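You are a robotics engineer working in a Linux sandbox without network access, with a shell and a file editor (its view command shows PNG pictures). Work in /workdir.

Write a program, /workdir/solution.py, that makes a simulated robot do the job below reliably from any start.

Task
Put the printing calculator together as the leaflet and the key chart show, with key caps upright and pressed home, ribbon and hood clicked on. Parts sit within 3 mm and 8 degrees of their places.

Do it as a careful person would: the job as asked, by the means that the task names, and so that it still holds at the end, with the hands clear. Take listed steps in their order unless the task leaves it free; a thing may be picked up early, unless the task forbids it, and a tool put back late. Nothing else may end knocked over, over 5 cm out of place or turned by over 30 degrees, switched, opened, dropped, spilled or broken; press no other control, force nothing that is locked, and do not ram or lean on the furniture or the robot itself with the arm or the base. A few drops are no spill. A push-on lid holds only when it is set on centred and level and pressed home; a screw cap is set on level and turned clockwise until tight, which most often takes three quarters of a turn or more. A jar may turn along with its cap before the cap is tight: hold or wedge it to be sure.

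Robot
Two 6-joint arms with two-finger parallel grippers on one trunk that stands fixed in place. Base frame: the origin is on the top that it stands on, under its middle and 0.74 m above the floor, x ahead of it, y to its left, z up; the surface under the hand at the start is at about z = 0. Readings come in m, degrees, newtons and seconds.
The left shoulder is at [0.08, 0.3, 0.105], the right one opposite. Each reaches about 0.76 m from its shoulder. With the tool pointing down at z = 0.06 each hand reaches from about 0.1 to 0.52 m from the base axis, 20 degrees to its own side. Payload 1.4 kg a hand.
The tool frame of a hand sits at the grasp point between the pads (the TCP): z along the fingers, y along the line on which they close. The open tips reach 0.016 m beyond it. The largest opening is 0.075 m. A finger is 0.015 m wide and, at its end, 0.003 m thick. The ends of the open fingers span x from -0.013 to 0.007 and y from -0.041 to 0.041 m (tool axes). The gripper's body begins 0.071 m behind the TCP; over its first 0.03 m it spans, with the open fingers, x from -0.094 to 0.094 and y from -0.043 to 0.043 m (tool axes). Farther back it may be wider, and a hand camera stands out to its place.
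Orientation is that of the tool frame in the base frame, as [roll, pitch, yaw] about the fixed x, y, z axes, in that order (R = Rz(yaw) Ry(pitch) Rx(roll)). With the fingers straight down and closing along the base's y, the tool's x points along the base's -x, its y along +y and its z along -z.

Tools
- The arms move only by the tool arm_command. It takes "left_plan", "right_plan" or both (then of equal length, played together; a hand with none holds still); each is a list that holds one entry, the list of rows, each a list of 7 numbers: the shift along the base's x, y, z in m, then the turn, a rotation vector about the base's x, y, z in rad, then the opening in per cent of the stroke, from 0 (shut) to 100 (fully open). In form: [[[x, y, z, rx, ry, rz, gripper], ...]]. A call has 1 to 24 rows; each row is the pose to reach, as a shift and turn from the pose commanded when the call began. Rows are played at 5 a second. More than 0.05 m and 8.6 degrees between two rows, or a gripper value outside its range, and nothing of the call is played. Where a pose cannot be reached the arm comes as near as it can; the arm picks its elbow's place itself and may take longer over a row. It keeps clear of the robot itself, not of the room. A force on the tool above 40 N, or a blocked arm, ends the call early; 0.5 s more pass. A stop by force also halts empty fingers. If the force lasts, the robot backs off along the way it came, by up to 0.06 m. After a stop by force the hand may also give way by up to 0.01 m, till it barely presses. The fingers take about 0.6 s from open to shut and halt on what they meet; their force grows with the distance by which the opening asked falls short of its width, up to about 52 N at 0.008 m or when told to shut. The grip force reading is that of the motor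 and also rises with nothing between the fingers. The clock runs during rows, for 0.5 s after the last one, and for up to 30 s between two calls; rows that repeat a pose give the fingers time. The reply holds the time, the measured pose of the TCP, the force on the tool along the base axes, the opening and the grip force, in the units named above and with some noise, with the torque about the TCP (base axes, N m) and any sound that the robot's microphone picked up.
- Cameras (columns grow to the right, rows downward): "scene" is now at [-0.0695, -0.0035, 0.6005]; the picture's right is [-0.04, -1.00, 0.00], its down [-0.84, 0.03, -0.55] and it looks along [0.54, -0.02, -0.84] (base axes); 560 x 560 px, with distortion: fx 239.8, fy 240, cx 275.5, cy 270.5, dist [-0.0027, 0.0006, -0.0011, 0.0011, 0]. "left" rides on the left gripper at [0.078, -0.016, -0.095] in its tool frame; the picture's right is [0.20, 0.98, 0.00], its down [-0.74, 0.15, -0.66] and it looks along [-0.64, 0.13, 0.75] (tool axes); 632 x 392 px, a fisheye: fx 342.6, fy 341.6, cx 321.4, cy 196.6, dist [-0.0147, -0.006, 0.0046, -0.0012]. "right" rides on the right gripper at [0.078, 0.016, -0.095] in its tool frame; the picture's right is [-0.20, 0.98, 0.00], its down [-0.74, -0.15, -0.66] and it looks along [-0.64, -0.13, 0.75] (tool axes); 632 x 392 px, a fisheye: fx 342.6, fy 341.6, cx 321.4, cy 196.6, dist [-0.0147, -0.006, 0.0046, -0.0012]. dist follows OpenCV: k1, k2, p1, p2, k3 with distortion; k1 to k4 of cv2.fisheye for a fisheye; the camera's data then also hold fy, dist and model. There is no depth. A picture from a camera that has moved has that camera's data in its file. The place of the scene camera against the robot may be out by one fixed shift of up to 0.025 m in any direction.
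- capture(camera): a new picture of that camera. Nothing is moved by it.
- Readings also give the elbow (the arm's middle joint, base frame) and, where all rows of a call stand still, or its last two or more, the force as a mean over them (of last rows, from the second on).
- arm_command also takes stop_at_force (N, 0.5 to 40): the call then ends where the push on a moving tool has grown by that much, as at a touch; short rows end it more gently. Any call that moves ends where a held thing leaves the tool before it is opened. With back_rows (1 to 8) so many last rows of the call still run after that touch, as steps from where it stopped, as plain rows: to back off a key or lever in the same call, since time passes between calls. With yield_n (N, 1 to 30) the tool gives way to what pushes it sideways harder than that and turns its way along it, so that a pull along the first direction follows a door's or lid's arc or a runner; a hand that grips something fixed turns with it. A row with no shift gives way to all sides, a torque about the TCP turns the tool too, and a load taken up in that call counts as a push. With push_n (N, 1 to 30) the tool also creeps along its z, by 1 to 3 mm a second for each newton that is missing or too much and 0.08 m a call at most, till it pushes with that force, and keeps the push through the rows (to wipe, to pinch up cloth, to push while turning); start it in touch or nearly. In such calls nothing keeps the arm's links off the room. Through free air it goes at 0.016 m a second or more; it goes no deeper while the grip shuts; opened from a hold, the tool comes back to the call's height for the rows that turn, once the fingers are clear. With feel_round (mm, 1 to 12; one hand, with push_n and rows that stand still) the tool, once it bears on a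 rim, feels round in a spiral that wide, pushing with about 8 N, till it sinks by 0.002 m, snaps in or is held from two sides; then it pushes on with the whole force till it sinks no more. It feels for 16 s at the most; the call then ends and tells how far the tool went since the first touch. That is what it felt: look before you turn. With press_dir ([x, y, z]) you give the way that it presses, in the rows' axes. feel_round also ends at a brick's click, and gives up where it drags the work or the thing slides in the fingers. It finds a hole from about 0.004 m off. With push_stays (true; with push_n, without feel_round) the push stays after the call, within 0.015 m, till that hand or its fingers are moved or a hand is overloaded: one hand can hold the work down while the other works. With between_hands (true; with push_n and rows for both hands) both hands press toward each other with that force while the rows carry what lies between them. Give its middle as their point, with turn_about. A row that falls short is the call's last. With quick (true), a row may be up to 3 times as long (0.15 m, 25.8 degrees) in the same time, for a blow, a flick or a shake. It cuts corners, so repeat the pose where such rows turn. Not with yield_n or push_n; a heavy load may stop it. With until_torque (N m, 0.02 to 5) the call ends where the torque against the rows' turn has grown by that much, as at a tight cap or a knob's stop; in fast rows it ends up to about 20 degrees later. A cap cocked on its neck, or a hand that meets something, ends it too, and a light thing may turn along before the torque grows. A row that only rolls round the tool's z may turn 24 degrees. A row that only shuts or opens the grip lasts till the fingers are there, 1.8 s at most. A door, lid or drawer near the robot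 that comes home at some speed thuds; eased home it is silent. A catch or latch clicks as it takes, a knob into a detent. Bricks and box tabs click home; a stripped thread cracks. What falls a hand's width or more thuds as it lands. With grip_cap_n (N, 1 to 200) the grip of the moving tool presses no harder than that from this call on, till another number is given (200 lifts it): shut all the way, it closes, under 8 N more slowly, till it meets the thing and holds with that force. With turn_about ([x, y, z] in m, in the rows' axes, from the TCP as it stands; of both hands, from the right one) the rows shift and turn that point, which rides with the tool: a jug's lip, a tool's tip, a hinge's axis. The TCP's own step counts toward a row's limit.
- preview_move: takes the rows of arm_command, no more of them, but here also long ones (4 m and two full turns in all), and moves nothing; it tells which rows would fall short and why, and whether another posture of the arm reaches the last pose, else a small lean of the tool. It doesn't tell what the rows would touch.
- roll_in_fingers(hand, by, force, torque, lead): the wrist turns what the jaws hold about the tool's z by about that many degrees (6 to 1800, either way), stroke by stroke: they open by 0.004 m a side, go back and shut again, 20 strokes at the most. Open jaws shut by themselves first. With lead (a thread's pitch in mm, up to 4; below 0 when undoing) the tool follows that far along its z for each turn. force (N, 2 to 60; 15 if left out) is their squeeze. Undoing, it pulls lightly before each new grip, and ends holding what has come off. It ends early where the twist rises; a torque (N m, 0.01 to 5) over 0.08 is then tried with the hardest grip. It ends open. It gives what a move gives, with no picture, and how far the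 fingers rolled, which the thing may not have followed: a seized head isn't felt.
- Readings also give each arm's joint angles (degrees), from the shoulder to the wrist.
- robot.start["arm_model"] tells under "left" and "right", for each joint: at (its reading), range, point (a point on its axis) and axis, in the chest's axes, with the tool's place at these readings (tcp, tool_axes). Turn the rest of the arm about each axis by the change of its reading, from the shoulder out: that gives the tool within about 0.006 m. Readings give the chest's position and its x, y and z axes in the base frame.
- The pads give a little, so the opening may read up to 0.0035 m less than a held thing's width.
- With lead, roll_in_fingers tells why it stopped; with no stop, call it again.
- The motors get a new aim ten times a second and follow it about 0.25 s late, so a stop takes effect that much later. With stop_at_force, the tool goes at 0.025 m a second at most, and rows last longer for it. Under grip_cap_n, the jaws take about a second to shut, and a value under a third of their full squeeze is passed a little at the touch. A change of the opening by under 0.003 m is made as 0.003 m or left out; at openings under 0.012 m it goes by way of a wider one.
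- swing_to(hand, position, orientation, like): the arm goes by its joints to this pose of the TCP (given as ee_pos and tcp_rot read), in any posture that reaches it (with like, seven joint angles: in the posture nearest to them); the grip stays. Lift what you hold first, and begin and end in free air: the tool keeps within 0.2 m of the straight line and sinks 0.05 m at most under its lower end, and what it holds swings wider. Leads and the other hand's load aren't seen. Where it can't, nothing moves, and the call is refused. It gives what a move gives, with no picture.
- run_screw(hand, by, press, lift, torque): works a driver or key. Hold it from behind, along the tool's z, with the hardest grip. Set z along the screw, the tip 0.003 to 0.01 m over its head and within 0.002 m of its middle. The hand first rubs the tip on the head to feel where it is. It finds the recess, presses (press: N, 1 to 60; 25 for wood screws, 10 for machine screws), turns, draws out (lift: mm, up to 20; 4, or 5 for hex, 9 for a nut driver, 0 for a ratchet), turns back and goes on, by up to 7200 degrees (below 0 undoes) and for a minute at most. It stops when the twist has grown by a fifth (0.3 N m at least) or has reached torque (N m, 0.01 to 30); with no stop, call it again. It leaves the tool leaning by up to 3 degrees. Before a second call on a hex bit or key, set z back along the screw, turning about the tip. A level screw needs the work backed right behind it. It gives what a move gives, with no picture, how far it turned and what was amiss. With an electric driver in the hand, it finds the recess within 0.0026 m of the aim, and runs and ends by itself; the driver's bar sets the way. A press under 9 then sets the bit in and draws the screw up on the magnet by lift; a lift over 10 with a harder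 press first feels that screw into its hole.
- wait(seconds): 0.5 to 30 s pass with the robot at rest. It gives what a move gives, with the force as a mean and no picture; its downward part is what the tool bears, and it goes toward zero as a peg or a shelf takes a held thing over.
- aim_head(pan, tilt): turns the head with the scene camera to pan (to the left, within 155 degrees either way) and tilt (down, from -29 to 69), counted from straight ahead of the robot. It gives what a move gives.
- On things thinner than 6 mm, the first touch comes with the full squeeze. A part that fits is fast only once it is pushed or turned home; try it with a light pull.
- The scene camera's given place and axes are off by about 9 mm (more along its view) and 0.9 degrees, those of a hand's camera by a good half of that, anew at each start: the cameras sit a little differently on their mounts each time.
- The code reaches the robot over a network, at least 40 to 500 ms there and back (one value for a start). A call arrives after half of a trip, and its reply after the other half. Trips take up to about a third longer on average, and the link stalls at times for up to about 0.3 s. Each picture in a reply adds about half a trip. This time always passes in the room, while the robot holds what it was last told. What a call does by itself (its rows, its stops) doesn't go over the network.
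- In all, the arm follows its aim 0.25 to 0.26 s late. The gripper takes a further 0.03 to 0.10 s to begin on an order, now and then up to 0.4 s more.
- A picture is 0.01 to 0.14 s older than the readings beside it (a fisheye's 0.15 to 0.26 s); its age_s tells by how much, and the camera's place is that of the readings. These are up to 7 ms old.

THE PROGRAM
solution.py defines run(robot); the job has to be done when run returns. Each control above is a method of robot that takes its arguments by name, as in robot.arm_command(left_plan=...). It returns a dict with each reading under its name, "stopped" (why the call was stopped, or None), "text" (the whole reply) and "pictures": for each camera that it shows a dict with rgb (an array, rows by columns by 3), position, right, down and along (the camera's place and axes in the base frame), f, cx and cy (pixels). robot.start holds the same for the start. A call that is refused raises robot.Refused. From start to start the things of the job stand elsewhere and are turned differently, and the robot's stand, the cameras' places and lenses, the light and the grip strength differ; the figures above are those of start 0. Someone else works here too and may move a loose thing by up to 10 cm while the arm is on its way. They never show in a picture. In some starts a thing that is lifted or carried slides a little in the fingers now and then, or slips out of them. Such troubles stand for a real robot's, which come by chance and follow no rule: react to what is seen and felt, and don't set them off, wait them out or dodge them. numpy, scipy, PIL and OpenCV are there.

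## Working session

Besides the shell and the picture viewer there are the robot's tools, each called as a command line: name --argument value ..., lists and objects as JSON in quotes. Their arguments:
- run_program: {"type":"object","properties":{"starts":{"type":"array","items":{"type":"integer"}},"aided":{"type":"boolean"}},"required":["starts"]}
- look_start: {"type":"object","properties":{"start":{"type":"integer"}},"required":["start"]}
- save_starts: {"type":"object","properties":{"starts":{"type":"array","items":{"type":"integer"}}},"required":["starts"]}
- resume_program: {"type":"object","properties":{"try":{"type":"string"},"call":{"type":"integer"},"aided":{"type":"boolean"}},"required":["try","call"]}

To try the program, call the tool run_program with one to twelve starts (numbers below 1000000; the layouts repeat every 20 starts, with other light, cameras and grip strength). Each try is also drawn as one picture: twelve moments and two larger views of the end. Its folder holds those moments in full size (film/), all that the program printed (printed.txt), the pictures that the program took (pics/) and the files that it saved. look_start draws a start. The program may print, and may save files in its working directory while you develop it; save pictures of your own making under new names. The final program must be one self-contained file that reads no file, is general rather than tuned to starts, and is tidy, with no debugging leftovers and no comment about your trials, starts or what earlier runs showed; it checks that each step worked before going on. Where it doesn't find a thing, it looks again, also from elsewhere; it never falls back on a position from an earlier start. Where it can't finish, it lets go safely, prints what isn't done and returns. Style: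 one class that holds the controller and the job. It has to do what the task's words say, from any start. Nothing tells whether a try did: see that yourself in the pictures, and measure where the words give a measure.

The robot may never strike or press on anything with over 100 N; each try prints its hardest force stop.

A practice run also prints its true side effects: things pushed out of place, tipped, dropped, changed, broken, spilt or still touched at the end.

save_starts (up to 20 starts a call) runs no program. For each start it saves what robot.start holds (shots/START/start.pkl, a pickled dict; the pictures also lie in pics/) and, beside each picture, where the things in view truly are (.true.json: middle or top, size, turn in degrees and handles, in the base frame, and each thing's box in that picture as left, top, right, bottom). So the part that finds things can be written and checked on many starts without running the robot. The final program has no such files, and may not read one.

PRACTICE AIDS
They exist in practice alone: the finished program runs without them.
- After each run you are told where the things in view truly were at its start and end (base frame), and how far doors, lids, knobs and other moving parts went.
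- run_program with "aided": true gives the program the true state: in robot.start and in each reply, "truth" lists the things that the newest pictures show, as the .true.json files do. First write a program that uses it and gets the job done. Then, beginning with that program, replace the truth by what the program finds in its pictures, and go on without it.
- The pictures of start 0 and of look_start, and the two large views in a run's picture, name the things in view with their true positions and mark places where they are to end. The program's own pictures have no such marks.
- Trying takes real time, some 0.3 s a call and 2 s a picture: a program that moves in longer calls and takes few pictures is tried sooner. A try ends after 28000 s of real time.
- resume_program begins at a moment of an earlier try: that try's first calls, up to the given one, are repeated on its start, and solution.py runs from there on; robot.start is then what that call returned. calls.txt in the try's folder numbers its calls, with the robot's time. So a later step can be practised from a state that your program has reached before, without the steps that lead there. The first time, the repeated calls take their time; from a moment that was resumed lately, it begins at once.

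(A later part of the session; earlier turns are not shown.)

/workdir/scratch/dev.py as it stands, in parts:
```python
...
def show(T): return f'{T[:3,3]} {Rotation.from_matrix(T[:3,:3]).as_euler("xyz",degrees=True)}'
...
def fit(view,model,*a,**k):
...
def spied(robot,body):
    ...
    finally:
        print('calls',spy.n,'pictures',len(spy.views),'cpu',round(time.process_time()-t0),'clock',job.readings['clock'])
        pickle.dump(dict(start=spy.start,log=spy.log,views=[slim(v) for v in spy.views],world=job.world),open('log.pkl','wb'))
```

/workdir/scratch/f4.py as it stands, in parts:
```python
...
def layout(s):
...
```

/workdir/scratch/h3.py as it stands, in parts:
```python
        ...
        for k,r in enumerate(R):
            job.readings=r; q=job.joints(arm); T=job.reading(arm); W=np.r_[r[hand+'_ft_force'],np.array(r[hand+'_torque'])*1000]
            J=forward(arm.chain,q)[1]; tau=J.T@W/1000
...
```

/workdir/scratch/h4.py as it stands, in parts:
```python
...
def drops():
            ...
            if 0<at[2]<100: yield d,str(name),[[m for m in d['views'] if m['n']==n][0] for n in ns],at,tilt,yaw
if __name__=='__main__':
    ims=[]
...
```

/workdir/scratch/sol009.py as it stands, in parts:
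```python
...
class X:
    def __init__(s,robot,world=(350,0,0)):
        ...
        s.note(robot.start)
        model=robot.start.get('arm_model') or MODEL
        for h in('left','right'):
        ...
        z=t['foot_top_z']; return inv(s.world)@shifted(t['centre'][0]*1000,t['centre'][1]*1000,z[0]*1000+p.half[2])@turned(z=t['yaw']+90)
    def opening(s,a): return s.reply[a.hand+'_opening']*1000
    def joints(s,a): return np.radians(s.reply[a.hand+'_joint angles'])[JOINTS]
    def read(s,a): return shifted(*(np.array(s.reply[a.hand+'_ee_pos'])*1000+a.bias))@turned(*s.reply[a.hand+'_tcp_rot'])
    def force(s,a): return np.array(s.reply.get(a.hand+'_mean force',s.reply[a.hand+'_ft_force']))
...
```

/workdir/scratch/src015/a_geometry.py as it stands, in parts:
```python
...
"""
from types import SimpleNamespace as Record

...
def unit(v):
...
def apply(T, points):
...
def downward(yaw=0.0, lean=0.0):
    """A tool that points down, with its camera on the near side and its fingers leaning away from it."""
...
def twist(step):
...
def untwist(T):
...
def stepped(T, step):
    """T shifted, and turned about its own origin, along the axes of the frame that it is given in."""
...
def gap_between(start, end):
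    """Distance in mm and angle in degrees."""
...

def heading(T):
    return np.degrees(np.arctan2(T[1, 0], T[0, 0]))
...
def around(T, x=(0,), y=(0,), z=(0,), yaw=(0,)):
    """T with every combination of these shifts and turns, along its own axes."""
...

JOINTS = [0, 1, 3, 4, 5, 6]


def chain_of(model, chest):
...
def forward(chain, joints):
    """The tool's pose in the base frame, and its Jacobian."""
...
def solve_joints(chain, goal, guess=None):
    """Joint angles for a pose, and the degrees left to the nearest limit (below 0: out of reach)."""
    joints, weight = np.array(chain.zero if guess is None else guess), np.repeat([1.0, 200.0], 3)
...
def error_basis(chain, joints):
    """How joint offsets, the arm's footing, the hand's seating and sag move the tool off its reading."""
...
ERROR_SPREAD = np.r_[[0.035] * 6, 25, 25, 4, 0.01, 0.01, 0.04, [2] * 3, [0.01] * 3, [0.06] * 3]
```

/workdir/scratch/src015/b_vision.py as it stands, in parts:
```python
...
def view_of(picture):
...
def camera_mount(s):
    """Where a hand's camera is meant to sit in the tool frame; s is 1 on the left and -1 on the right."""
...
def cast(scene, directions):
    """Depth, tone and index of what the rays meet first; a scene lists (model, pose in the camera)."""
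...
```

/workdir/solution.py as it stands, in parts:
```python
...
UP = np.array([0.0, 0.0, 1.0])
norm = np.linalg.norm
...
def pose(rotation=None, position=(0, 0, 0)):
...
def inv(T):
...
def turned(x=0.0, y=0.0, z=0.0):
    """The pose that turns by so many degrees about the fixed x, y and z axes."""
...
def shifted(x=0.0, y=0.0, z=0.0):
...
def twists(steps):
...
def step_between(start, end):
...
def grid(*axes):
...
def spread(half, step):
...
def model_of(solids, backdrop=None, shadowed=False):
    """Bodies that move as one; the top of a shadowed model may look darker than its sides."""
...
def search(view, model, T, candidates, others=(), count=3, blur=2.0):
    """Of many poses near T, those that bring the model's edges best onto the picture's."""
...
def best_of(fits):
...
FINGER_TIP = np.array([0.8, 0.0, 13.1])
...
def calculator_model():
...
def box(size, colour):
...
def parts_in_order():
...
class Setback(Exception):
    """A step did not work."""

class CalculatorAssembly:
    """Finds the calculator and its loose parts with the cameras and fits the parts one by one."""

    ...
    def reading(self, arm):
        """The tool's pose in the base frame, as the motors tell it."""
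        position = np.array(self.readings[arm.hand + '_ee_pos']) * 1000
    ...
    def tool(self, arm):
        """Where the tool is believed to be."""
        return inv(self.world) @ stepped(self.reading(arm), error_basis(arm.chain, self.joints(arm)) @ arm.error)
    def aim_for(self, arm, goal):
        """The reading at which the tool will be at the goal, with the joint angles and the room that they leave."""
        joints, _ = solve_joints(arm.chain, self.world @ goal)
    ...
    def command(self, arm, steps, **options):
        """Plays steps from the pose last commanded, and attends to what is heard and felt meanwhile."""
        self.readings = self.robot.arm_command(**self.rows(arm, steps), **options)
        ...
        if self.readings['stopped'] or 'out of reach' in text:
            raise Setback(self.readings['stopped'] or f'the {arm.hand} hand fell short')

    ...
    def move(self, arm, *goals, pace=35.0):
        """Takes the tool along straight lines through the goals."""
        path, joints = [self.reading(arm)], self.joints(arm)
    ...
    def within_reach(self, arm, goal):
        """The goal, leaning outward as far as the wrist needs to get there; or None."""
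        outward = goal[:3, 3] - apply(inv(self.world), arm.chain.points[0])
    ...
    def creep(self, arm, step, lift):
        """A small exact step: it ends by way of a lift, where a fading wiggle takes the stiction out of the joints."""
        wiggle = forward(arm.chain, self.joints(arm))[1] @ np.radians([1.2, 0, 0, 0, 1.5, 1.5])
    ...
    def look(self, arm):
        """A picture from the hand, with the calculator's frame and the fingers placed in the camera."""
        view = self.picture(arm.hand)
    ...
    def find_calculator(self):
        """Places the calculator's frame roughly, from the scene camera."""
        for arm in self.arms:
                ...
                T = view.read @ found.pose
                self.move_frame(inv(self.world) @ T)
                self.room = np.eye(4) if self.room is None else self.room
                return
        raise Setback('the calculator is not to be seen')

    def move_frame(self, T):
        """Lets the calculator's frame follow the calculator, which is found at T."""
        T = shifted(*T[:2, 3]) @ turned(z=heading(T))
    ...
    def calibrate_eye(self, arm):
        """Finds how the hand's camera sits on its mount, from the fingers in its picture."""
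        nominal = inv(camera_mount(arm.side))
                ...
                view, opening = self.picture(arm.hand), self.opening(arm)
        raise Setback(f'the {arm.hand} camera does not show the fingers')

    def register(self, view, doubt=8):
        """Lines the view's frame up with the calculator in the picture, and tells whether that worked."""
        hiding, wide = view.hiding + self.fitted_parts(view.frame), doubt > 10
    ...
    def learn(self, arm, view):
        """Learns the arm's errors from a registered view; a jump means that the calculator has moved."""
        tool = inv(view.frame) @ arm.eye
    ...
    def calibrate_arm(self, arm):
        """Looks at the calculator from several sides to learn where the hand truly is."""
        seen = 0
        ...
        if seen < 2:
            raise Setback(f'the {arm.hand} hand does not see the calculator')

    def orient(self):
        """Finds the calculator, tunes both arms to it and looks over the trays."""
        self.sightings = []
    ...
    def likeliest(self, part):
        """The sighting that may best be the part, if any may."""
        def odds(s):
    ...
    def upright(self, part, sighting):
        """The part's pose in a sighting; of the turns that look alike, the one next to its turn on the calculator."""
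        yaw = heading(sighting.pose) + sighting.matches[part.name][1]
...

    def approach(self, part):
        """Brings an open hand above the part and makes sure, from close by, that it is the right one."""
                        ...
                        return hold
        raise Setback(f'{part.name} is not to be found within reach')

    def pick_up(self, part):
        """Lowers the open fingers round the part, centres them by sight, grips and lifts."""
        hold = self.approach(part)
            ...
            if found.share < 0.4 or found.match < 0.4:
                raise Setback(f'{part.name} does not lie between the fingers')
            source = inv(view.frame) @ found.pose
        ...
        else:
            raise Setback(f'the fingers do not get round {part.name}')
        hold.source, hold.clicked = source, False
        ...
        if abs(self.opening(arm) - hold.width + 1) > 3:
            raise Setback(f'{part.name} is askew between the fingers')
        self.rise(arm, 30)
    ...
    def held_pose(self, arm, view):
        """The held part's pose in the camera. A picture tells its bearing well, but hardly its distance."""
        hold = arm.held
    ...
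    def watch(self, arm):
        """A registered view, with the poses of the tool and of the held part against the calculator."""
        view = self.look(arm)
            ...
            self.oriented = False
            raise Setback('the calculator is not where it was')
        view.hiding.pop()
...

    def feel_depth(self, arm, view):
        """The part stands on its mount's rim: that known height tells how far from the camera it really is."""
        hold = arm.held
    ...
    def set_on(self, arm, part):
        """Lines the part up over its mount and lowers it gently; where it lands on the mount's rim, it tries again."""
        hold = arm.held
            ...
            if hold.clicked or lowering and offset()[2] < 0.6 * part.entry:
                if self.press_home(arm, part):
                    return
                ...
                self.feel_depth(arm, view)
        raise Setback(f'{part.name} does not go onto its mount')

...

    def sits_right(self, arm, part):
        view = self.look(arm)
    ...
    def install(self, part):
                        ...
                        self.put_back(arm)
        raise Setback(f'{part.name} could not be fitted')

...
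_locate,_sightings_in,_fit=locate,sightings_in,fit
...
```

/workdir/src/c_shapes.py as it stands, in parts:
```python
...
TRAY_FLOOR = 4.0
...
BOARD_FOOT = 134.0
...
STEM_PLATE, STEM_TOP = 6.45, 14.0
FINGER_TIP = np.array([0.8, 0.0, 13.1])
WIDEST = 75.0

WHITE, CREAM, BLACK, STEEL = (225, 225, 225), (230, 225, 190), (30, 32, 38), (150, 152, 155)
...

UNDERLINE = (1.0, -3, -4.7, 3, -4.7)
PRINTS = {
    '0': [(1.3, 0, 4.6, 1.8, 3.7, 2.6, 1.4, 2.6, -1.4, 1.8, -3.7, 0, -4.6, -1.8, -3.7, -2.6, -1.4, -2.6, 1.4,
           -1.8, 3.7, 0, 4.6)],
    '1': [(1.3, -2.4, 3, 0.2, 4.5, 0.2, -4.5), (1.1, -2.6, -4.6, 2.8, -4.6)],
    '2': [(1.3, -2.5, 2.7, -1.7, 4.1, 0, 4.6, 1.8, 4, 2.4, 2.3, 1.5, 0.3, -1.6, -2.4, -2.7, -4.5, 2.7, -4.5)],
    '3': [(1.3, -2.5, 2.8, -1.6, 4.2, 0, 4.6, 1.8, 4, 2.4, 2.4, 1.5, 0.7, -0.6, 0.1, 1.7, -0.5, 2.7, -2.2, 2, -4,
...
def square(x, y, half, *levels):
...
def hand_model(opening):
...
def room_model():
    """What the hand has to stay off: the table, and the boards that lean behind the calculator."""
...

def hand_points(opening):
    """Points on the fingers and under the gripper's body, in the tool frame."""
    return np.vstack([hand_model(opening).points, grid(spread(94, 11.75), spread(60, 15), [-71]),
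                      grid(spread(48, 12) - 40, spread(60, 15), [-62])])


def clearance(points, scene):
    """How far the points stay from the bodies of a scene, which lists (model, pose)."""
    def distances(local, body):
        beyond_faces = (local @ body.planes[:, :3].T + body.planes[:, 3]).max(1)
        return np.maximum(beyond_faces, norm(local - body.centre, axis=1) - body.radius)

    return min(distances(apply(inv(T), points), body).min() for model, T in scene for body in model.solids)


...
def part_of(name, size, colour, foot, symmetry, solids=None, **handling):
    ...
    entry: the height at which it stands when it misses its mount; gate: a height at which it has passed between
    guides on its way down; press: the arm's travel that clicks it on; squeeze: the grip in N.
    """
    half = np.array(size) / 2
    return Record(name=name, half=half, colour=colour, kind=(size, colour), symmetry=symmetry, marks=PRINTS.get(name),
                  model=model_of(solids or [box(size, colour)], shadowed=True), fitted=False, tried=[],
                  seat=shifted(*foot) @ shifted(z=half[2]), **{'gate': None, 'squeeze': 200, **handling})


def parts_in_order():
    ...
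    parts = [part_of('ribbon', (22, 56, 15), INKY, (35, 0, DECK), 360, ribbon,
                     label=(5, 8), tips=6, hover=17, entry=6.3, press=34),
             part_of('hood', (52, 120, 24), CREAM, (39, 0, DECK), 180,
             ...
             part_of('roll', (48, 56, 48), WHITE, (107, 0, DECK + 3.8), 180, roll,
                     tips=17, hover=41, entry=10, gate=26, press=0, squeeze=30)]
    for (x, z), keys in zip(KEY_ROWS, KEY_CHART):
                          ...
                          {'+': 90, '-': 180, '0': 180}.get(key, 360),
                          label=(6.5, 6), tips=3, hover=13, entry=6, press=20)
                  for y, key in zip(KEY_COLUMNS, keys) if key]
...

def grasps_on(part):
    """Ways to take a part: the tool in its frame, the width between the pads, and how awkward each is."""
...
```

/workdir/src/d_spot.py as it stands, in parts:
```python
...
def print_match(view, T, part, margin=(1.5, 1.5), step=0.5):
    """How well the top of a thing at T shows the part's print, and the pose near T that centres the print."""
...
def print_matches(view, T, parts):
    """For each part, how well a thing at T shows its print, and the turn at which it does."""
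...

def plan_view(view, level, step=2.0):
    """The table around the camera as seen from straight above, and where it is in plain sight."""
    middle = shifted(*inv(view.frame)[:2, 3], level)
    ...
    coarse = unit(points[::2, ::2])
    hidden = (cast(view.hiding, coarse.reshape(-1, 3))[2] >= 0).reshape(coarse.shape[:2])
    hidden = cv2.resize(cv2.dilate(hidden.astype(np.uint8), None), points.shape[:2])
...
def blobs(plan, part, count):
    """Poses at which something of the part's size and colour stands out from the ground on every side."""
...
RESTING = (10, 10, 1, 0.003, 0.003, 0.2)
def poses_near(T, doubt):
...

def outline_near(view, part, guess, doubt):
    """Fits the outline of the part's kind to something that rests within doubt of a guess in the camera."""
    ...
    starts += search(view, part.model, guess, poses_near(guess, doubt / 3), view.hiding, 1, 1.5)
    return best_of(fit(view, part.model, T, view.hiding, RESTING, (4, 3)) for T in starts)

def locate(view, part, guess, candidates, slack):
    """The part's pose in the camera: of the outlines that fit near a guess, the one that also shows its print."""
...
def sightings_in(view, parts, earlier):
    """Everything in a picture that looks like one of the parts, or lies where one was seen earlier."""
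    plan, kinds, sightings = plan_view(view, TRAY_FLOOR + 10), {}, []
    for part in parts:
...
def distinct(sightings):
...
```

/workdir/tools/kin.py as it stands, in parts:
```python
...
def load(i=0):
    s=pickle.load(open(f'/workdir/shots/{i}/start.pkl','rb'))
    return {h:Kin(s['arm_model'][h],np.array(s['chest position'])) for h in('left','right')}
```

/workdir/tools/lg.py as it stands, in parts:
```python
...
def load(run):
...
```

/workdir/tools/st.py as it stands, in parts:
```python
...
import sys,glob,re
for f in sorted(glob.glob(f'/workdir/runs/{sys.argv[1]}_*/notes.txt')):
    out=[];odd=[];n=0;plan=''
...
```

View /workdir/scratch/o.png

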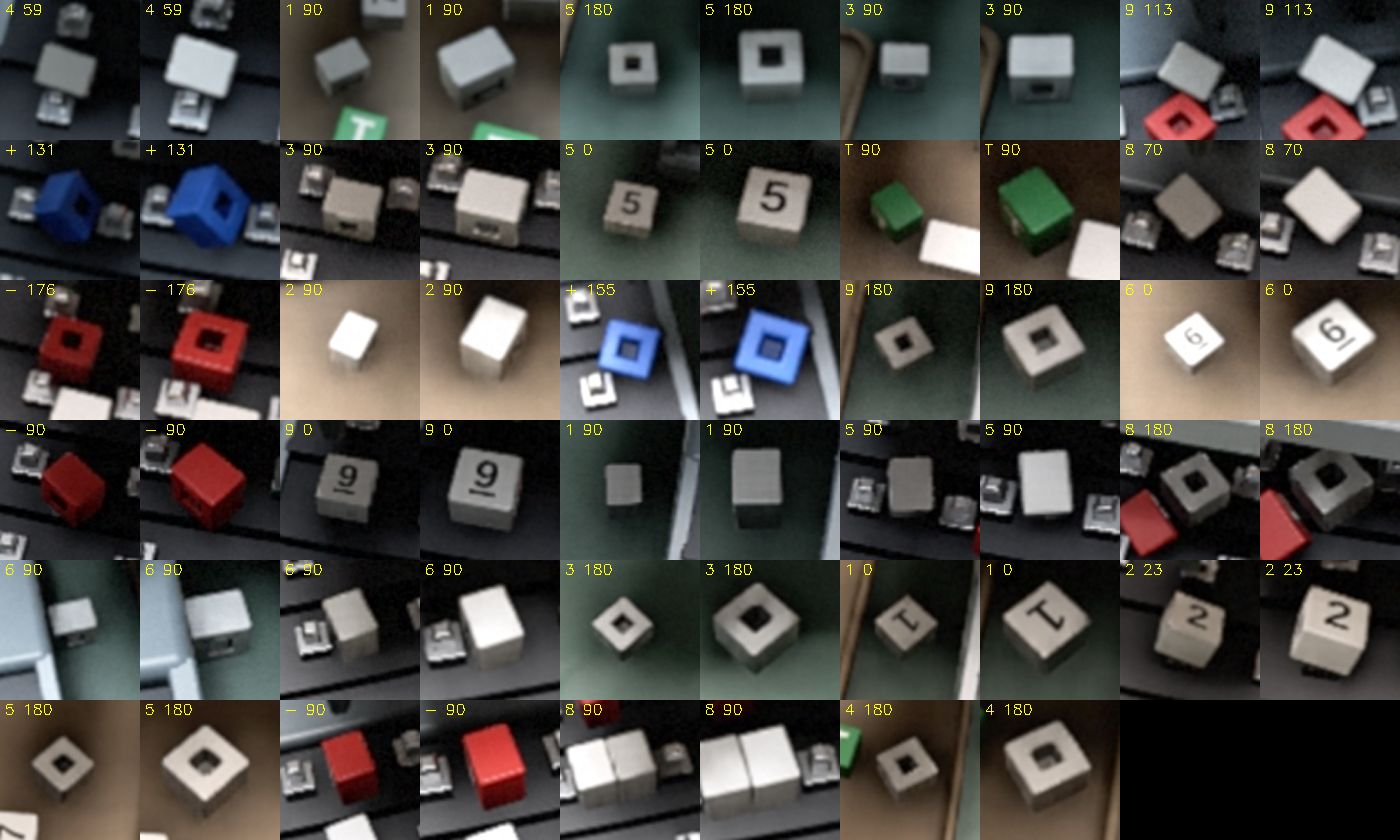

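```bash
cd /workdir && cat > scratch/fallen.py <<'EOF'
import sys; sys.path.insert(0,'/workdir/scratch')
from h4 import *
import solution as S
SOCKET=[(3.2,-1.7,-1.7,1.7,-1.7,1.7,1.7,-1.7,1.7,-1.7,-1.7,1.7,1.7)]
def stand_ins(part):
    """The part's box lying on each of its faces that it may rest on."""
    out=[]
    for turn in (np.eye(4),turned(y=90)):
        half=np.abs(turn[:3,:3])@part.half
        out.append(Record(**{**vars(part),'half':half,'marks':None,'turn':turn,'model':model_of([box(2*half,part.colour)],shadowed=True)}))
    return out
def fit_across(views,model,T):
    doubt,shares=np.diag(np.repeat([5,0.25],3)**2),[]
    for view in views:
        found=S._fit(view,model,view.frame@T,view.hiding,doubt,(5,3))
        T=inv(view.frame)@found.pose
        doubt=np.linalg.inv(np.linalg.inv(doubt)+found.information/2)+np.diag(np.repeat([0.7,0.01],3)**2)
        shares.append(found.share*min(1,found.count/20))
    return Record(pose=T,share=np.mean(shares),shares=shares)
def tumbled(views,part,spot):
    view=views[0]; fits=[]
    shifts=twists(grid(spread(6,1.5),spread(6,1.5),[0],[0],[0],[0]))
    tilts=[np.eye(4)]+[turned(z=a)@turned(y=30)@turned(z=-a) for a in range(0,360,60)]
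    for lying in stand_ins(part):
        for yaw in np.arange(0,90 if lying.half[0]==lying.half[1] else 180,22.5):
            for tilt in tilts:
                T=view.frame@shifted(*spot)@tilt@turned(z=yaw)
                T=search(view,lying.model,T,shifts@T,view.hiding,1,1.5)[0]
                fits.append(fit_across(views,lying.model,inv(view.frame)@T)); fits[-1].lying=lying
    return sorted(fits,key=lambda f:-f.share)
def one(i):
    d,name,ms,at,tilt,yaw=D[i]; P={p.name:p for p in parts_in_order()}; C=calculator_model(); views=[]
    job=CalculatorAssembly(Record(start=d['start']))
    for m in ms:
        v=restore(d,m); ok=job.register(v); v.hiding.append((C,v.frame)); views.append(v)
    rng=np.random.default_rng(i); t=time.time()
    out=[];ims=[]
    for order in ((0,1),(2,1),(2,1,0)):
        f=tumbled([views[k] for k in order],P[name],at+rng.normal(0,2.5,3))[0]
        T=f.pose@f.lying.turn; a=np.degrees(np.arccos(abs(T[2,2])))
        out.append('%.2f %4.1f %4.0f'%(f.share,norm(f.pose[:3,3]-at),a-min(tilt,180-tilt)))
    return f'{i:2d} {name} {tilt:3d} z{at[2]:3.0f} | '+' | '.join(out)+' %.0fs'%(time.time()-t)
D=list(drops())
if __name__=='__main__':
    import multiprocessing as mp
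    cv2.setNumThreads(0)
    with mp.Pool() as p: print('\n'.join(p.map(one,range(len(D)))))
EOF
nproc; OMP_NUM_THREADS=1 OPENBLAS_NUM_THREADS=1 python scratch/fallen.py
```

```text
2
 0 4  59 z 51 | 0.99  0.4    2 | 0.92  0.6   -0 | 0.94  0.6   -0 7s
 1 1  90 z 12 | 0.94  1.2   -1 | 0.93  1.9   -0 | 0.87  1.9   -0 7s
 2 5 180 z  6 | 0.84  2.4   82 | 0.86  0.4    3 | 0.85  0.6    4 6s
 3 3  90 z  8 | 0.93  2.1   -1 | 0.80  1.0   -0 | 0.83  0.9   -1 6s
 4 9 113 z 57 | 0.89  1.1    5 | 0.85  1.5    0 | 0.90  0.8    0 7s
 5 + 131 z 48 | 0.83  0.7    1 | 0.85  1.1    3 | 0.73  2.1   16 8s
 6 3  90 z 40 | 0.94  0.9   -2 | 0.91  0.9   -2 | 0.95  0.9   -3 8s
 7 5   0 z  6 | 0.85  1.4    2 | 0.77 10.1   72 | 0.82  1.6    2 6s
 8 T  90 z 12 | 0.69  5.9   -1 | 0.62  4.3  -20 | 0.65  4.4  -18 6s
 9 8  70 z 56 | 0.92  0.7   -3 | 0.90  0.7   -1 | 0.93  0.7   -2 7s
10 - 176 z 45 | 0.90  1.2   -3 | 0.82  1.1    1 | 0.85  1.3   -1 8s
11 2  90 z 12 | 0.91  1.0   -3 | 0.91  1.2   -2 | 0.87  1.3   -1 6s
12 + 155 z 48 | 0.90  1.6   -1 | 0.90  1.1   -1 | 0.93  1.5   -1 8s
13 9 180 z  6 | 0.88  1.4    6 | 0.89  1.2    2 | 0.84  1.8    8 7s
14 6   0 z 10 | 0.82  2.9   20 | 0.75  0.7    3 | 0.75  0.1    3 7s
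15 -  90 z 46 | 0.91  0.7   -4 | 0.88  1.2   -2 | 0.90  1.2   -2 8s
16 9   0 z 52 | 0.99  1.2    3 | 0.99  2.2    3 | 0.97  1.5    3 7s
17 1  90 z  8 | 0.98  3.3   -7 | 0.87  2.2   -2 | 0.85  2.5   -3 6s
18 5  90 z 49 | 0.97  0.4   -3 | 0.97  1.9   -3 | 0.93  0.7   -3 7s
19 8 180 z 44 | 0.79  0.9    2 | 0.75  1.3    2 | 0.80  1.2    1 7s
20 6  90 z  8 | 0.91  1.7   -1 | 0.84  2.1   -1 | 0.80  1.8   -0 7s
21 6  90 z 46 | 0.97  1.5   -1 | 0.93  1.4   -0 | 0.88  1.0   -1 7s
22 3 180 z  6 | 0.82  2.8    1 | 0.84  2.9    1 | 0.83  2.7    1 6s
23 1   0 z  6 | 0.88  1.7   22 | 0.73  1.0    2 | 0.78  0.7    3 6s
24 2  23 z 49 | 0.85  2.2   -0 | 0.86  1.8   -1 | 0.88  1.5   -1 7s
25 5 180 z 10 | 0.80  2.3   22 | 0.72  2.6    1 | 0.74  6.4   56 6s
26 -  90 z 52 | 0.79  0.7   -1 | 0.88  0.8   -2 | 0.86  0.9   -1 7s
27 8  90 z 46 | 0.84  1.1   -1 | 0.79  1.1   -1 | 0.83  0.9   -1 7s
28 4 180 z 10 | 0.85  2.6   84 | 0.85  1.2    0 | 0.83  1.1    1 6s
```

```bash
cd /workdir && cat > scratch/h5.py <<'EOF'
import sys; sys.path.insert(0,'/workdir/tools')
from lg import *
import solution as S
d=load('017_start2'); P={p.name:p for p in parts_in_order()}; part=P['roll']
for m in d['views']:
    if 84<=m['n']<=96 and m['by']=='watch':
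        v=restore(d,m); g=m['guess']; eye=m['eye']; ih=inv(eye)@g; t=time.time()
        c=eye@shifted(*FINGER_TIP-5*UP)@twists(grid(spread(9,1.5),[0],spread(6,3),[0],np.radians(spread(30,5)),[0]))@shifted(*5*UP-FINGER_TIP)@ih
        f=best_of(S._fit(v,part.model,T,v.hiding,(3,3,3,.05,.05,.05),(5,3)) for T in search(v,part.model,g,c,v.hiding,4,1.5))
        print(m['n'],round(f.share,2),step_between(ih,inv(eye)@f.pose)*K,'off',step_between(part.seat,inv(v.frame)@f.pose)*K,'truth',truth(d,m['n'])['roll'][:3,3]-part.seat[:3,3],round(time.time()-t,2))
EOF
python scratch/h5.py
```

```text
84 0.89 [-0.21  0.16  0.25  0.39  0.72 -0.14] off [ 4.3   0.83 54.04 -0.2  -0.37 -0.28] truth [ 5.   2.  53.2] 0.07
86 0.9 [-0.14  0.07  0.49  0.45 -0.44 -0.29] off [-2.96  0.08 36.66 -1.04  0.17 -0.26] truth [-3.   1.  36.2] 0.07
88 0.92 [-0.15  0.01  0.42  0.19 -0.07 -0.01] off [ 0.1  -0.74 42.05  0.16  0.09 -0.18] truth [ 0.   0.  41.7] 0.06
90 0.89 [ 0.75  0.07  5.23  0.37 -3.36 -0.25] off [ 0.92  0.08 33.2   4.01 -1.37  0.91] truth [ 1.   1.  32.7] 0.06
92 0.86 [ 0.71  0.06  5.3   0.59 -3.29 -0.24] off [ 1.64  3.1  34.26  1.82 -0.92  1.68] truth [ 2.   4.  33.7] 0.06
94 0.86 [ 0.66  0.11  5.03  1.31 -2.24 -0.14] off [ 0.05  1.37 33.14  3.32 -1.18  0.05] truth [ 0.   2.  32.2] 0.06
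96 0.84 [ 0.7   0.13  4.95  1.13 -2.02 -0.07] off [ 0.66  1.57 35.04 -0.84 -1.39  0.47] truth [ 0.   4.  34.2] 0.06
```

```bash
cd /workdir && cp -r src scratch/src017 && python - <<'EOF'
import sys,re; sys.path.insert(0,'tools')
from ed import sub
# ---- geometry
sub('a','''def heading(T):''','''def line(start, end, pace):
    """Evenly spaced poses that lead from start to end, at most pace apart."""
    distance, angle = gap_between(start, end)
    count = int(max(distance / pace, angle / 7.5)) + 1
    return [stepped(start, step_between(start, end) * (k + 1) / count) for k in range(count)]


def heading(T):''')
sub('a','''JOINTS = [0, 1, 3, 4, 5, 6]
''','''JOINTS = [0, 1, 3, 4, 5, 6]
JOINT_STIFFNESS = np.repeat([80e3, 10e3], 3)  # N mm per radian
''')
# ---- shapes
s=open('src/c_shapes.py').read()
s=s[:s.index('def grasps_on')]+'''def postures(part):
    """Stand-ins for a part that has tumbled: its bare shape, flat and on its side; turn is the part's own frame."""
    shapes = []
    for turn in (np.eye(4), turned(y=90)):
        half, colour = np.abs(turn[:3, :3]) @ part.half, part.model.solids[0].tones.max(0)
        bare = dict(half=half, turn=turn, colour=colour, model=model_of([box(2 * half, colour)], shadowed=True))
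        shapes.append(Record(**{**vars(part), **({} if part.rolls else bare), 'marks': None}))
    return shapes[:1] if part.rolls else shapes


def grasps_on(shape, leans, tips):
    """Ways to take a shape: the tool in its frame, the width between the pads, and how awkward each is."""
    yaws, tilts = ((90, -90), (0, 12, 24)) if shape.rolls else ((0, 90, -90, 180), (0,))
    for yaw, lean, tilt, tip in grid(yaws, leans, tilts, tips):
        height = 5 * np.cos(np.radians(lean)) + 6.2 * np.sin(np.radians(abs(lean))) + tip - shape.half[2]
        width = 2 * shape.half[0 if yaw % 180 else 1]
        if width < WIDEST - 15:
            grasp = turned(y=-tilt) @ shifted(z=height) @ downward(yaw, lean) @ shifted(*-PAD)
            yield grasp, width, 0.15 * (abs(lean) + tilt) + 0.03 * abs(yaw) + tip - tips[0]


def work_left(shape, T):
    """A score for what is still to be done about a part after its stand-in is let go at T, just above a tray."""
    T = T @ shape.turn
    upward = T[2, :3] / np.abs(shape.half @ shape.turn[:3, :3])
    if shape.rolls:
        upward = np.array([0, T[2, 1], 0.3])
    _, second, first = np.argsort(np.abs(upward))
    unsure = 12 * abs(upward[second] / upward[first])
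    if first == 2 and upward[2] > 0:
        return unsure + 0.1 * abs((heading(T) + shape.symmetry / 2) % shape.symmetry - shape.symmetry / 2)
    on_end = first == 1 and shape.half[1] > 20
    return unsure + (120 if on_end else 80 if first == 2 else 40 + 15 * abs(T[0, 2]))
'''
open('src/c_shapes.py','w').write(s)
sub('c','''FINGER_TIP = np.array([0.8, 0.0, 13.1])
''','''PAD = np.array([0.8, 0.0, 8.1])  # in the tool frame: the middle of where the finger tips hold a thing
''')
sub('c','''UNDERLINE = (1.0, -3, -4.7, 3, -4.7)
''','''UNDERLINE = (1.0, -3, -4.7, 3, -4.7)
SOCKET = [(3.2, -1.7, -1.7, 1.7, -1.7, 1.7, 1.7, -1.7, 1.7, -1.7, -1.7, 1.7, 1.7)]
''')
sub('c','''def hand_points(opening):
    """Points on the fingers and under the gripper's body, in the tool frame."""
    return np.vstack([hand_model(opening).points, grid(spread(94, 11.75), spread(60, 15), [-71]),
                      grid(spread(48, 12) - 40, spread(60, 15), [-62])])
''','''@lru_cache(maxsize=None)
def hand_points(*openings):
    """Points under the gripper's body, and on the fingers at these openings, in the tool frame."""
    body = [grid(spread(94, 11.75), spread(60, 15), [-71]), grid(spread(48, 12) - 40, spread(60, 15), [-62])]
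    return np.vstack(body + [hand_model(min(opening, WIDEST)).points for opening in openings])
''')
sub('a','from types import','from functools import lru_cache\nfrom types import')
sub('c','''    def distances(local, body):
        beyond_faces = (local @ body.planes[:, :3].T + body.planes[:, 3]).max(1)
        return np.maximum(beyond_faces, norm(local - body.centre, axis=1) - body.radius)

    return min(distances(apply(inv(T), points), body).min() for model, T in scene for body in model.solids)
''','''    least = 15.0
    for model, T in scene:
        local = apply(inv(T), points)
        for body in model.solids:
            near = local[((local - body.centre) ** 2).sum(1) < (body.radius + least) ** 2]
            least = (near @ body.planes[:, :3].T + body.planes[:, 3]).max(1).min(initial=least)
    return least
''')
sub('c','"""How far the points stay from the bodies of a scene, which lists (model, pose)."""','"""How far, up to 15 mm, the points stay from the bodies of a scene, which lists (model, pose)."""')
sub('c','''guides on its way down; press: the arm's travel that clicks it on; squeeze: the grip in N.''','''guides on its way down; press: the force that clicks it on; squeeze: the grip's force.''')
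sub('c','''    return Record(name=name, half=half, colour=colour, kind=(size, colour), symmetry=symmetry, marks=PRINTS.get(name),
                  model=model_of(solids or [box(size, colour)], shadowed=True), fitted=False, tried=[],
                  seat=shifted(*foot) @ shifted(z=half[2]), **{'gate': None, 'squeeze': 200, **handling})
''','''    return Record(name=name, half=half, colour=colour, kind=(size, colour), symmetry=symmetry, marks=PRINTS.get(name),
                  model=model_of(solids or [box(size, colour)], shadowed=True), turn=np.eye(4),
                  seat=shifted(*foot) @ shifted(z=half[2]), fitted=False, dropped=False, last_seen=None, tried=[],
                  **{'gate': None, 'rolls': False, 'squeeze': 200, **handling})
''')
sub('c','press=34','press=24',0); sub('c','press=20','press=14'); sub('c','press=0, squeeze=30','press=0, squeeze=30, rolls=True')
# ---- spotting
sub('d','''def plan_view(view, level, step=2.0):
    """The table around the camera as seen from straight above, and where it is in plain sight."""''','''def plan_view(view, level, hiding, step=2.0):
    """A level around the camera as seen from straight above, and where it is in plain sight."""''')
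sub('d','hidden = (cast(view.hiding, coarse','hidden = (cast(hiding, coarse')
sub('d','plan_view(view, TRAY_FLOOR + 10)','plan_view(view, TRAY_FLOOR + 10, view.hiding)')
sub('d','''def outline_near(view, part, guess, doubt):''','''def outline_near(view, part, guess, doubt, slack=RESTING):''')
sub('d','''    return best_of(fit(view, part.model, T, view.hiding, RESTING, (4, 3)) for T in starts)''','''    return best_of(fit(view, part.model, T, view.hiding, slack, (4, 3)) for T in starts)''')
open('src/d_spot.py','a').write('''

# ---------------------------------------------------------------- finding parts that have tumbled

TUMBLED = (5, 5, 5, 0.25, 0.25, 0.25)


def suspects(view, part, ground, known):
    """Places, on the table or on the calculator, where something shaped like the part lies in any posture."""
    plan, eye, found = plan_view(view, 30, view.hiding[:1] + known), inv(view.frame)[:3, 3], []
    for shape in [part] + postures(part):
        for blob in blobs(plan, shape, 14):
            sight = unit(blob[:3, 3] - eye)
            depth = cast(ground, sight[None] @ view.frame[:3, :3].T)[0][0] + (shape.half[2] + 2) / sight[2]
            guess = view.frame @ pose(blob[:3, :3], eye + min(depth, 500) * sight)
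            found.append(outline_near(view, shape, guess, 6 + 0.3 * shape.half.max(), TUMBLED))
    places = []
    for outline in sorted(found, key=lambda f: -f.share):
        place = apply(inv(view.frame), outline.pose[:3, 3])
        if outline.share > 0.5 and outline.count > 15 and all(norm(place - other) > 15 for other in places):
            places.append(place)
    return places


def fit_across(views, shape, T, slack):
    """Fits a pose against the calculator to several pictures, one after the other."""
    doubt, shares = np.diag(np.square(slack)), []
    for view in views:
        found = fit(view, shape.model, view.frame @ T, view.hiding, doubt, (5, 3))
        T = inv(view.frame) @ found.pose
        doubt = np.linalg.inv(np.linalg.inv(doubt) + found.information / 2) + np.diag(np.repeat([0.7, 0.01], 3) ** 2)
        shares.append(found.share * min(1, found.count / 20))
    return Record(shape=shape, pose=T, share=np.mean(shares))


def faces_shown(views, part, T):
    """How well a part at T shows its print on top, or its socket underneath."""
    underside, matches = Record(half=part.half, marks=SOCKET, colour=WHITE, label=(6, 6)), [0.35]
    for view in views if part.marks else ():
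        seen = view.frame @ T
        facing = -unit(seen[:3, 3]) @ seen[:3, 2]
        if facing > 0.2:
            matches.append(print_matches(view, seen, [part])[part.name][0])
        elif facing < -0.2:
            matches.append(print_match(view, seen @ turned(y=180), underside)[0])
    return np.mean(matches)


def tumbled_pose(views, part, place):
    """The stand-in, and its pose, that best explain pictures of a part that lies anyhow at a place."""
    view, fits = views[0], []
    tilt = min(30, 300 / part.half.max())
    tilts = [np.eye(4)] + [turned(z=towards) @ turned(y=tilt) @ turned(z=-towards) for towards in range(0, 360, 60)]
    for shape in postures(part):
        flat = shifted(*place[:2], TRAY_FLOOR / 2 + shape.half[2])
        starts = [(shifted(*place) @ T, TUMBLED) for T in tilts] + [(flat, (5, 5, 2, 0.01, 0.01, 0.25))]
        for start, slack in starts if place[2] < flat[2, 3] + 12 else starts[:-1]:
            for yaw in np.arange(0, 90 if shape.half[0] == shape.half[1] else 180, 22.5):
                T = view.frame @ start @ turned(z=yaw)
                T = search(view, shape.model, T, poses_near(T, 5 + 0.2 * shape.half.max()), view.hiding, 1, 1.5)[0]
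                fits.append(fit_across(views, shape, inv(view.frame) @ T, slack))
                fits[-1].merit = fits[-1].share + 0.12 * (start is flat)
    choices = [Record(shape=Record(**{**vars(f.shape), 'turn': turn}), pose=f.pose, share=f.share,
                      merit=f.merit + 0.4 * faces_shown(views, part, f.pose @ turn))
               for f in sorted(fits, key=lambda f: -f.merit)[:10] for turn in around_ends(f.shape.turn)]
    return max(choices, key=lambda choice: choice.merit)
'''.replace('around_ends(f.shape.turn)]','(f.shape.turn, f.shape.turn @ turned(y=180))]'))
EOF
cat > src/e_job.py <<'EOF'
# ---------------------------------------------------------------- the job

TRAVEL_HEIGHT = 130.0
OVERVIEWS = [(x, 240) for x in (-100, 30)]
SEARCH_VIEWS = [(x, y) for x in (-100, 30, -40, -170) for y in (240, -240, 130, -130, 360, -360, 0)]
REST_SPOTS = [(x, y) for x in (-90, -30, 30) for y in (190, 245, 300, -245, -290)]
DOWN = np.array([0.0, 0.0, -1.0, 0.0, 0.0, 0.0])


class Setback(Exception):
    """A step did not work."""


class CalculatorAssembly:
    """Finds the calculator and its loose parts with the cameras and fits the parts one by one."""

    def __init__(self, robot):
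        self.robot, self.readings = robot, robot.start
        self.calculator, self.surroundings, self.parts = calculator_model(), room_model(), parts_in_order()
        self.world, self.room, self.sightings, self.oriented = np.eye(4), None, [], False
        self.arms = [Record(hand=hand, side=side, grip=WIDEST, held=None, parked=False, eye=None,
                            chain=chain_of(robot.start['arm_model'][hand], np.array(robot.start['chest position'])),
                            error=np.zeros(len(ERROR_SPREAD)), doubt=np.diag(ERROR_SPREAD ** 2))
                     for hand, side in (('left', 1), ('right', -1))]

    # ------------------------------------------------------------ what is known

    def opening(self, arm):
        return self.readings[arm.hand + '_opening'] * 1000

    def joints(self, arm):
        return np.radians(self.readings[arm.hand + '_joint angles'])[JOINTS]

    def reading(self, arm):
        """The tool's pose in the base frame, as the motors tell it."""
        position = np.array(self.readings[arm.hand + '_ee_pos']) * 1000
        return shifted(*position) @ turned(*self.readings[arm.hand + '_tcp_rot'])

    def tool(self, arm):
        """Where the tool is believed to be."""
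        return inv(self.world) @ stepped(self.reading(arm), error_basis(arm.chain, self.joints(arm)) @ arm.error)

    def aim_for(self, arm, goal):
        """The reading at which the tool will be at the goal, with the joint angles and the room that they leave."""
        joints, _ = solve_joints(arm.chain, self.world @ goal)
        aim = stepped(self.world @ goal, -error_basis(arm.chain, joints) @ arm.error)
        joints, room = solve_joints(arm.chain, aim, joints)
        return Record(pose=aim, joints=joints, room=room)

    def nearer_arm(self, x, y):
        return self.arms[0 if apply(self.world, [x, y, 0])[1] > 0 else 1]

    def outward(self, arm, T):
        """The level direction from the arm's shoulder to a pose."""
        return unit((T[:3, 3] - apply(inv(self.world), arm.chain.points[0])) * [1, 1, 0])

    def fitted_parts(self, frame=np.eye(4)):
        return [(part.model, frame @ part.seat) for part in self.parts if part.fitted]

    def loose_parts(self, frame=np.eye(4)):
        return [(sighting.shape.model, frame @ sighting.pose) for sighting in self.sightings if sighting.best > 0.7]

    def obstacles(self):
        return [(self.surroundings, self.room), (self.calculator, np.eye(4))] + self.fitted_parts() + self.loose_parts()

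    # ------------------------------------------------------------ motion

    def rows(self, arm, steps):
        rows = [[*map(float, step[:3] / 1000), *map(float, step[3:]), arm.grip / WIDEST * 100] for step in steps]
        return {arm.hand + '_plan': [rows]}

    def command(self, arm, steps, **options):
        """Plays steps from the pose last commanded, and attends to what is heard and felt meanwhile."""
        self.readings = self.robot.arm_command(**self.rows(arm, steps), **options)
        arm.parked, hold, text = False, arm.held, self.readings['text']
        if hold and self.opening(arm) < hold.width - 5:
            arm.held, hold.part.dropped, hold.part.last_seen = None, True, self.tool(arm) @ hold.in_hand
            raise Setback(f'{hold.part.name} has slipped out of the fingers')
        if hold and ('snap' in text or 'pop' in text):
            hold.clicked = text.rfind('snap') > text.rfind('pop')
        if self.readings['stopped'] or 'out of reach' in text:
            raise Setback(self.readings['stopped'] or f'the {arm.hand} hand fell short')

    def set_grip(self, arm, opening, squeeze=200):
        arm.grip = min(opening, WIDEST)
        self.command(arm, [np.zeros(6)] * 4, grip_cap_n=squeeze)

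    def move(self, arm, *goals, pace=35.0):
        """Takes the tool along straight lines through the goals."""
        path = [self.reading(arm)]
        for goal in goals:
            path += line(path[-1], self.aim_for(arm, goal).pose, pace)
        for first in range(0, len(path) - 1, 23):
            steps = [step_between(path[first], T) for T in path[first + 1:first + 24]]
            self.command(arm, steps + steps[-1:])

    def halfway(self, arm, start, end):
        """The pose between two others; a wide turn goes round the way that the joints allow."""
        middle = stepped(start, step_between(start, end) / 2)
        if gap_between(start, end)[1] > 120:
            joints = (self.aim_for(arm, start).joints + self.aim_for(arm, end).joints) / 2
            middle[:3, :3] = (inv(self.world) @ forward(arm.chain, joints)[0])[:3, :3]
        return middle

    def within_reach(self, arm, goal):
        """The goal, leaning outward as far as the wrist needs to get there; or None."""
        for lean in np.radians(np.arange(0, 45, 4)):
            leaning = stepped(goal, np.r_[0, 0, 0, lean * np.cross(self.outward(arm, goal), UP)])
            if self.aim_for(arm, leaning).room > 5:
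                return leaning
        return None

    def route(self, arm, goal):
        """Poses that lead up, across above everything on the table, and down to the goal."""
        start, end = (shifted(z=max(0, TRAVEL_HEIGHT - T[2, 3])) @ T for T in (self.tool(arm), goal))
        tops = [self.within_reach(arm, T) for T in (start, self.halfway(arm, start, end), end)]
        return [T for T in tops if T is not None] + [goal]

    def travel(self, arm, goal):
        self.move(arm, *self.route(arm, goal))

    def carry(self, arm, goal):
        """Takes a held part across no higher than it must go, so that it would not fall far."""
        hold, start, scene = arm.held, self.tool(arm), self.obstacles()
        points = np.vstack([hand_points(hold.width), apply(hold.in_hand, hold.shape.model.points)])
        tallest = max([2 * p.half[2] for p in self.parts if not p.fitted and p is not hold.part] + [8])

        def lift_over(T):
            least = max(0, TRAY_FLOOR + tallest + 10 - apply(T, points)[:, 2].min())
            lifts = least + np.arange(0, 100, 5)
            return next((h for h in lifts if clearance(apply(T, points) + h * UP, scene) > 9), lifts[-1])

        middle = self.halfway(arm, start, goal)
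        path = [start] + line(start, middle, 20) + line(middle, goal, 20)
        lifts = [lift_over(T) for T in path]
        path = [shifted(z=max(lifts[max(0, k - 1):k + 2])) @ T for k, T in enumerate(path)]
        self.move(arm, *[T for T in (self.within_reach(arm, T) for T in path) if T is not None], goal, pace=25)

    def can_go(self, arm, goal):
        """Whether the arm gets to the goal, and a little nearer, without meeting the robot's own body."""
        self.make_way_for(arm)
        goals = self.route(arm, shifted(z=40) @ goal) + [shifted(*-6 * self.outward(arm, goal)) @ goal]
        steps = [step_between(self.reading(arm), self.aim_for(arm, T).pose) for T in goals]
        return 'fall short' not in self.robot.preview_move(**self.rows(arm, steps))['text']

    def rise(self, arm, height):
        self.move(arm, shifted(z=height) @ self.tool(arm), pace=12)

    def creep(self, arm, step, lift):
        """A small exact step: it ends by way of a lift, where a fading wiggle takes the stiction out of the joints."""
        wiggle = forward(arm.chain, self.joints(arm))[1] @ np.radians([1.2, 0, 0, 0, 1.5, 1.5])
        top = step - lift * DOWN
        steps = [-0.7 * max(top[2], 0) * DOWN]
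        steps += [top + wiggle * share for share in (1, 1, -0.8, -0.8, 0.6, 0.6, -0.4, -0.4, 0.25, 0.25, -0.12)]
        self.command(arm, steps + [step - lift * share * DOWN for share in np.linspace(0.9, 0, 11) ** 1.3] + [step])

    def push_down(self, arm, force):
        """Pushes straight down and eases off again: each soft joint is wound up by just its share of the load."""
        joints = self.joints(arm)
        T, J = forward(arm.chain, joints)
        windup = J.T @ (force * DOWN) / JOINT_STIFFNESS
        shares = (0.2, 0.4, 0.6, 0.8, 0.9, 1, 1, 1, 1, 0.75, 0.5, 0.25, 0, 0)
        self.command(arm, [step_between(T, forward(arm.chain, joints + share * windup)[0]) for share in shares])

    def park(self, arm):
        if not arm.parked:
            self.travel(arm, inv(self.world) @ shifted(260, 420 * arm.side, 150) @ downward(lean=10))
            arm.parked = True

    def make_way_for(self, arm):
        for other in self.arms:
            if other is not arm:
                self.park(other)

    # ------------------------------------------------------------ seeing

    def picture(self, camera):
        return view_of(self.robot.capture(camera=camera)['pictures'][camera])

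    def look(self, arm):
        """A picture from the hand, with the calculator's frame and the fingers placed in the camera."""
        view = self.picture(arm.hand)
        view.frame = arm.eye @ inv(self.tool(arm))
        view.hiding = [(hand_model(self.opening(arm)), arm.eye)]
        return view

    def furnish(self, view):
        """Tells the view where the room, the calculator and the fitted parts are."""
        view.room = view.frame @ self.room
        view.hiding += [(self.calculator, view.frame), *self.fitted_parts(view.frame)]
        return view

    def find_calculator(self):
        """Places the calculator's frame roughly, from the scene camera."""
        for arm in self.arms:
            self.park(arm)
        for tilt in (57, 50, 64):
            self.robot.aim_head(pan=0, tilt=tilt)
            view = self.picture('scene')
            ahead = inv(view.read) @ shifted(350)
            starts = [T for yaw in spread(30, 6) for T in search(view, self.calculator, ahead @ turned(z=yaw), around(
                ahead, spread(150, 6), spread(240, 6), yaw=[yaw]), count=2, blur=1.5)]
            found = best_of(fit(view, self.calculator, T, self.fitted_parts(T), (40, 40, 15, 0.004, 0.004, 0.1), (5, 3))
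                            for T in starts)
            if found.share > 0.55:
                self.move_frame(inv(self.world) @ view.read @ found.pose)
                self.room = np.eye(4) if self.room is None else self.room
                return
        raise Setback('the calculator is not to be seen')

    def move_frame(self, T):
        """Lets the calculator's frame follow the calculator, which is found at T."""
        T = shifted(*T[:2, 3]) @ turned(z=heading(T))
        self.world, self.room = self.world @ T, None if self.room is None else inv(T) @ self.room
        for sighting in self.sightings:
            sighting.pose = inv(T) @ sighting.pose

    def calibrate_eye(self, arm):
        """Finds how the hand's camera sits on its mount, from the fingers in its picture."""
        nominal = inv(camera_mount(arm.side))
        shifts = twists(grid(spread(21, 1.5), spread(21, 1.5), spread(20, 4), [0], [0], [0])) @ nominal
        view, opening = view_of(self.robot.start['pictures'][arm.hand]), self.robot.start[arm.hand + '_opening'] * 1000
        for height in (150, 120, 90, None):
            hand = hand_model(opening)
            found = best_of(fit(view, hand, T, slack=(6, 6, 6, 0.01, 0.01, 0.01), prior=nominal, reaches=(8, 4, 3))
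                            for T in search(view, hand, nominal, shifts, blur=3))
            if found.share > 0.6:
                arm.eye = found.pose
                return
            if height:
                self.travel(arm, shifted(-60, 240 * arm.side, height) @ downward(lean=20))
                view, opening = self.picture(arm.hand), self.opening(arm)
        raise Setback(f'the {arm.hand} camera does not show the fingers')

    def register(self, view, doubt=8):
        """Lines the view's frame up with the calculator in the picture, and tells whether that worked."""
        hiding, wide = view.hiding + self.fitted_parts(view.frame), doubt > 10
        shifts = spread(doubt, 3 if wide else 2)
        guesses = around(view.frame, shifts, shifts, *((spread(12, 6), spread(2, 2)) if wide else ()))
        found = best_of(fit(view, self.calculator, T, hiding, reaches=(8, 5, 3))
                        for T in search(view, self.calculator, view.frame, guesses, hiding, 6 if wide else 2, 2.5))
        if found.share < (0.55 if wide else 0.35) or found.count < 80:
            return False
        view.frame = found.pose
        return True

    def learn(self, arm, view):
        """Learns the arm's errors from a registered view; a jump means that the calculator has moved."""
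        tool = inv(view.frame) @ arm.eye
        distance, angle = gap_between(self.tool(arm), tool)
        if self.oriented and (distance > 7 or angle > 2.5):
            self.move_frame(self.tool(arm) @ inv(tool))
        H = error_basis(arm.chain, self.joints(arm))
        surprise = step_between(self.reading(arm), self.world @ tool) - H @ arm.error
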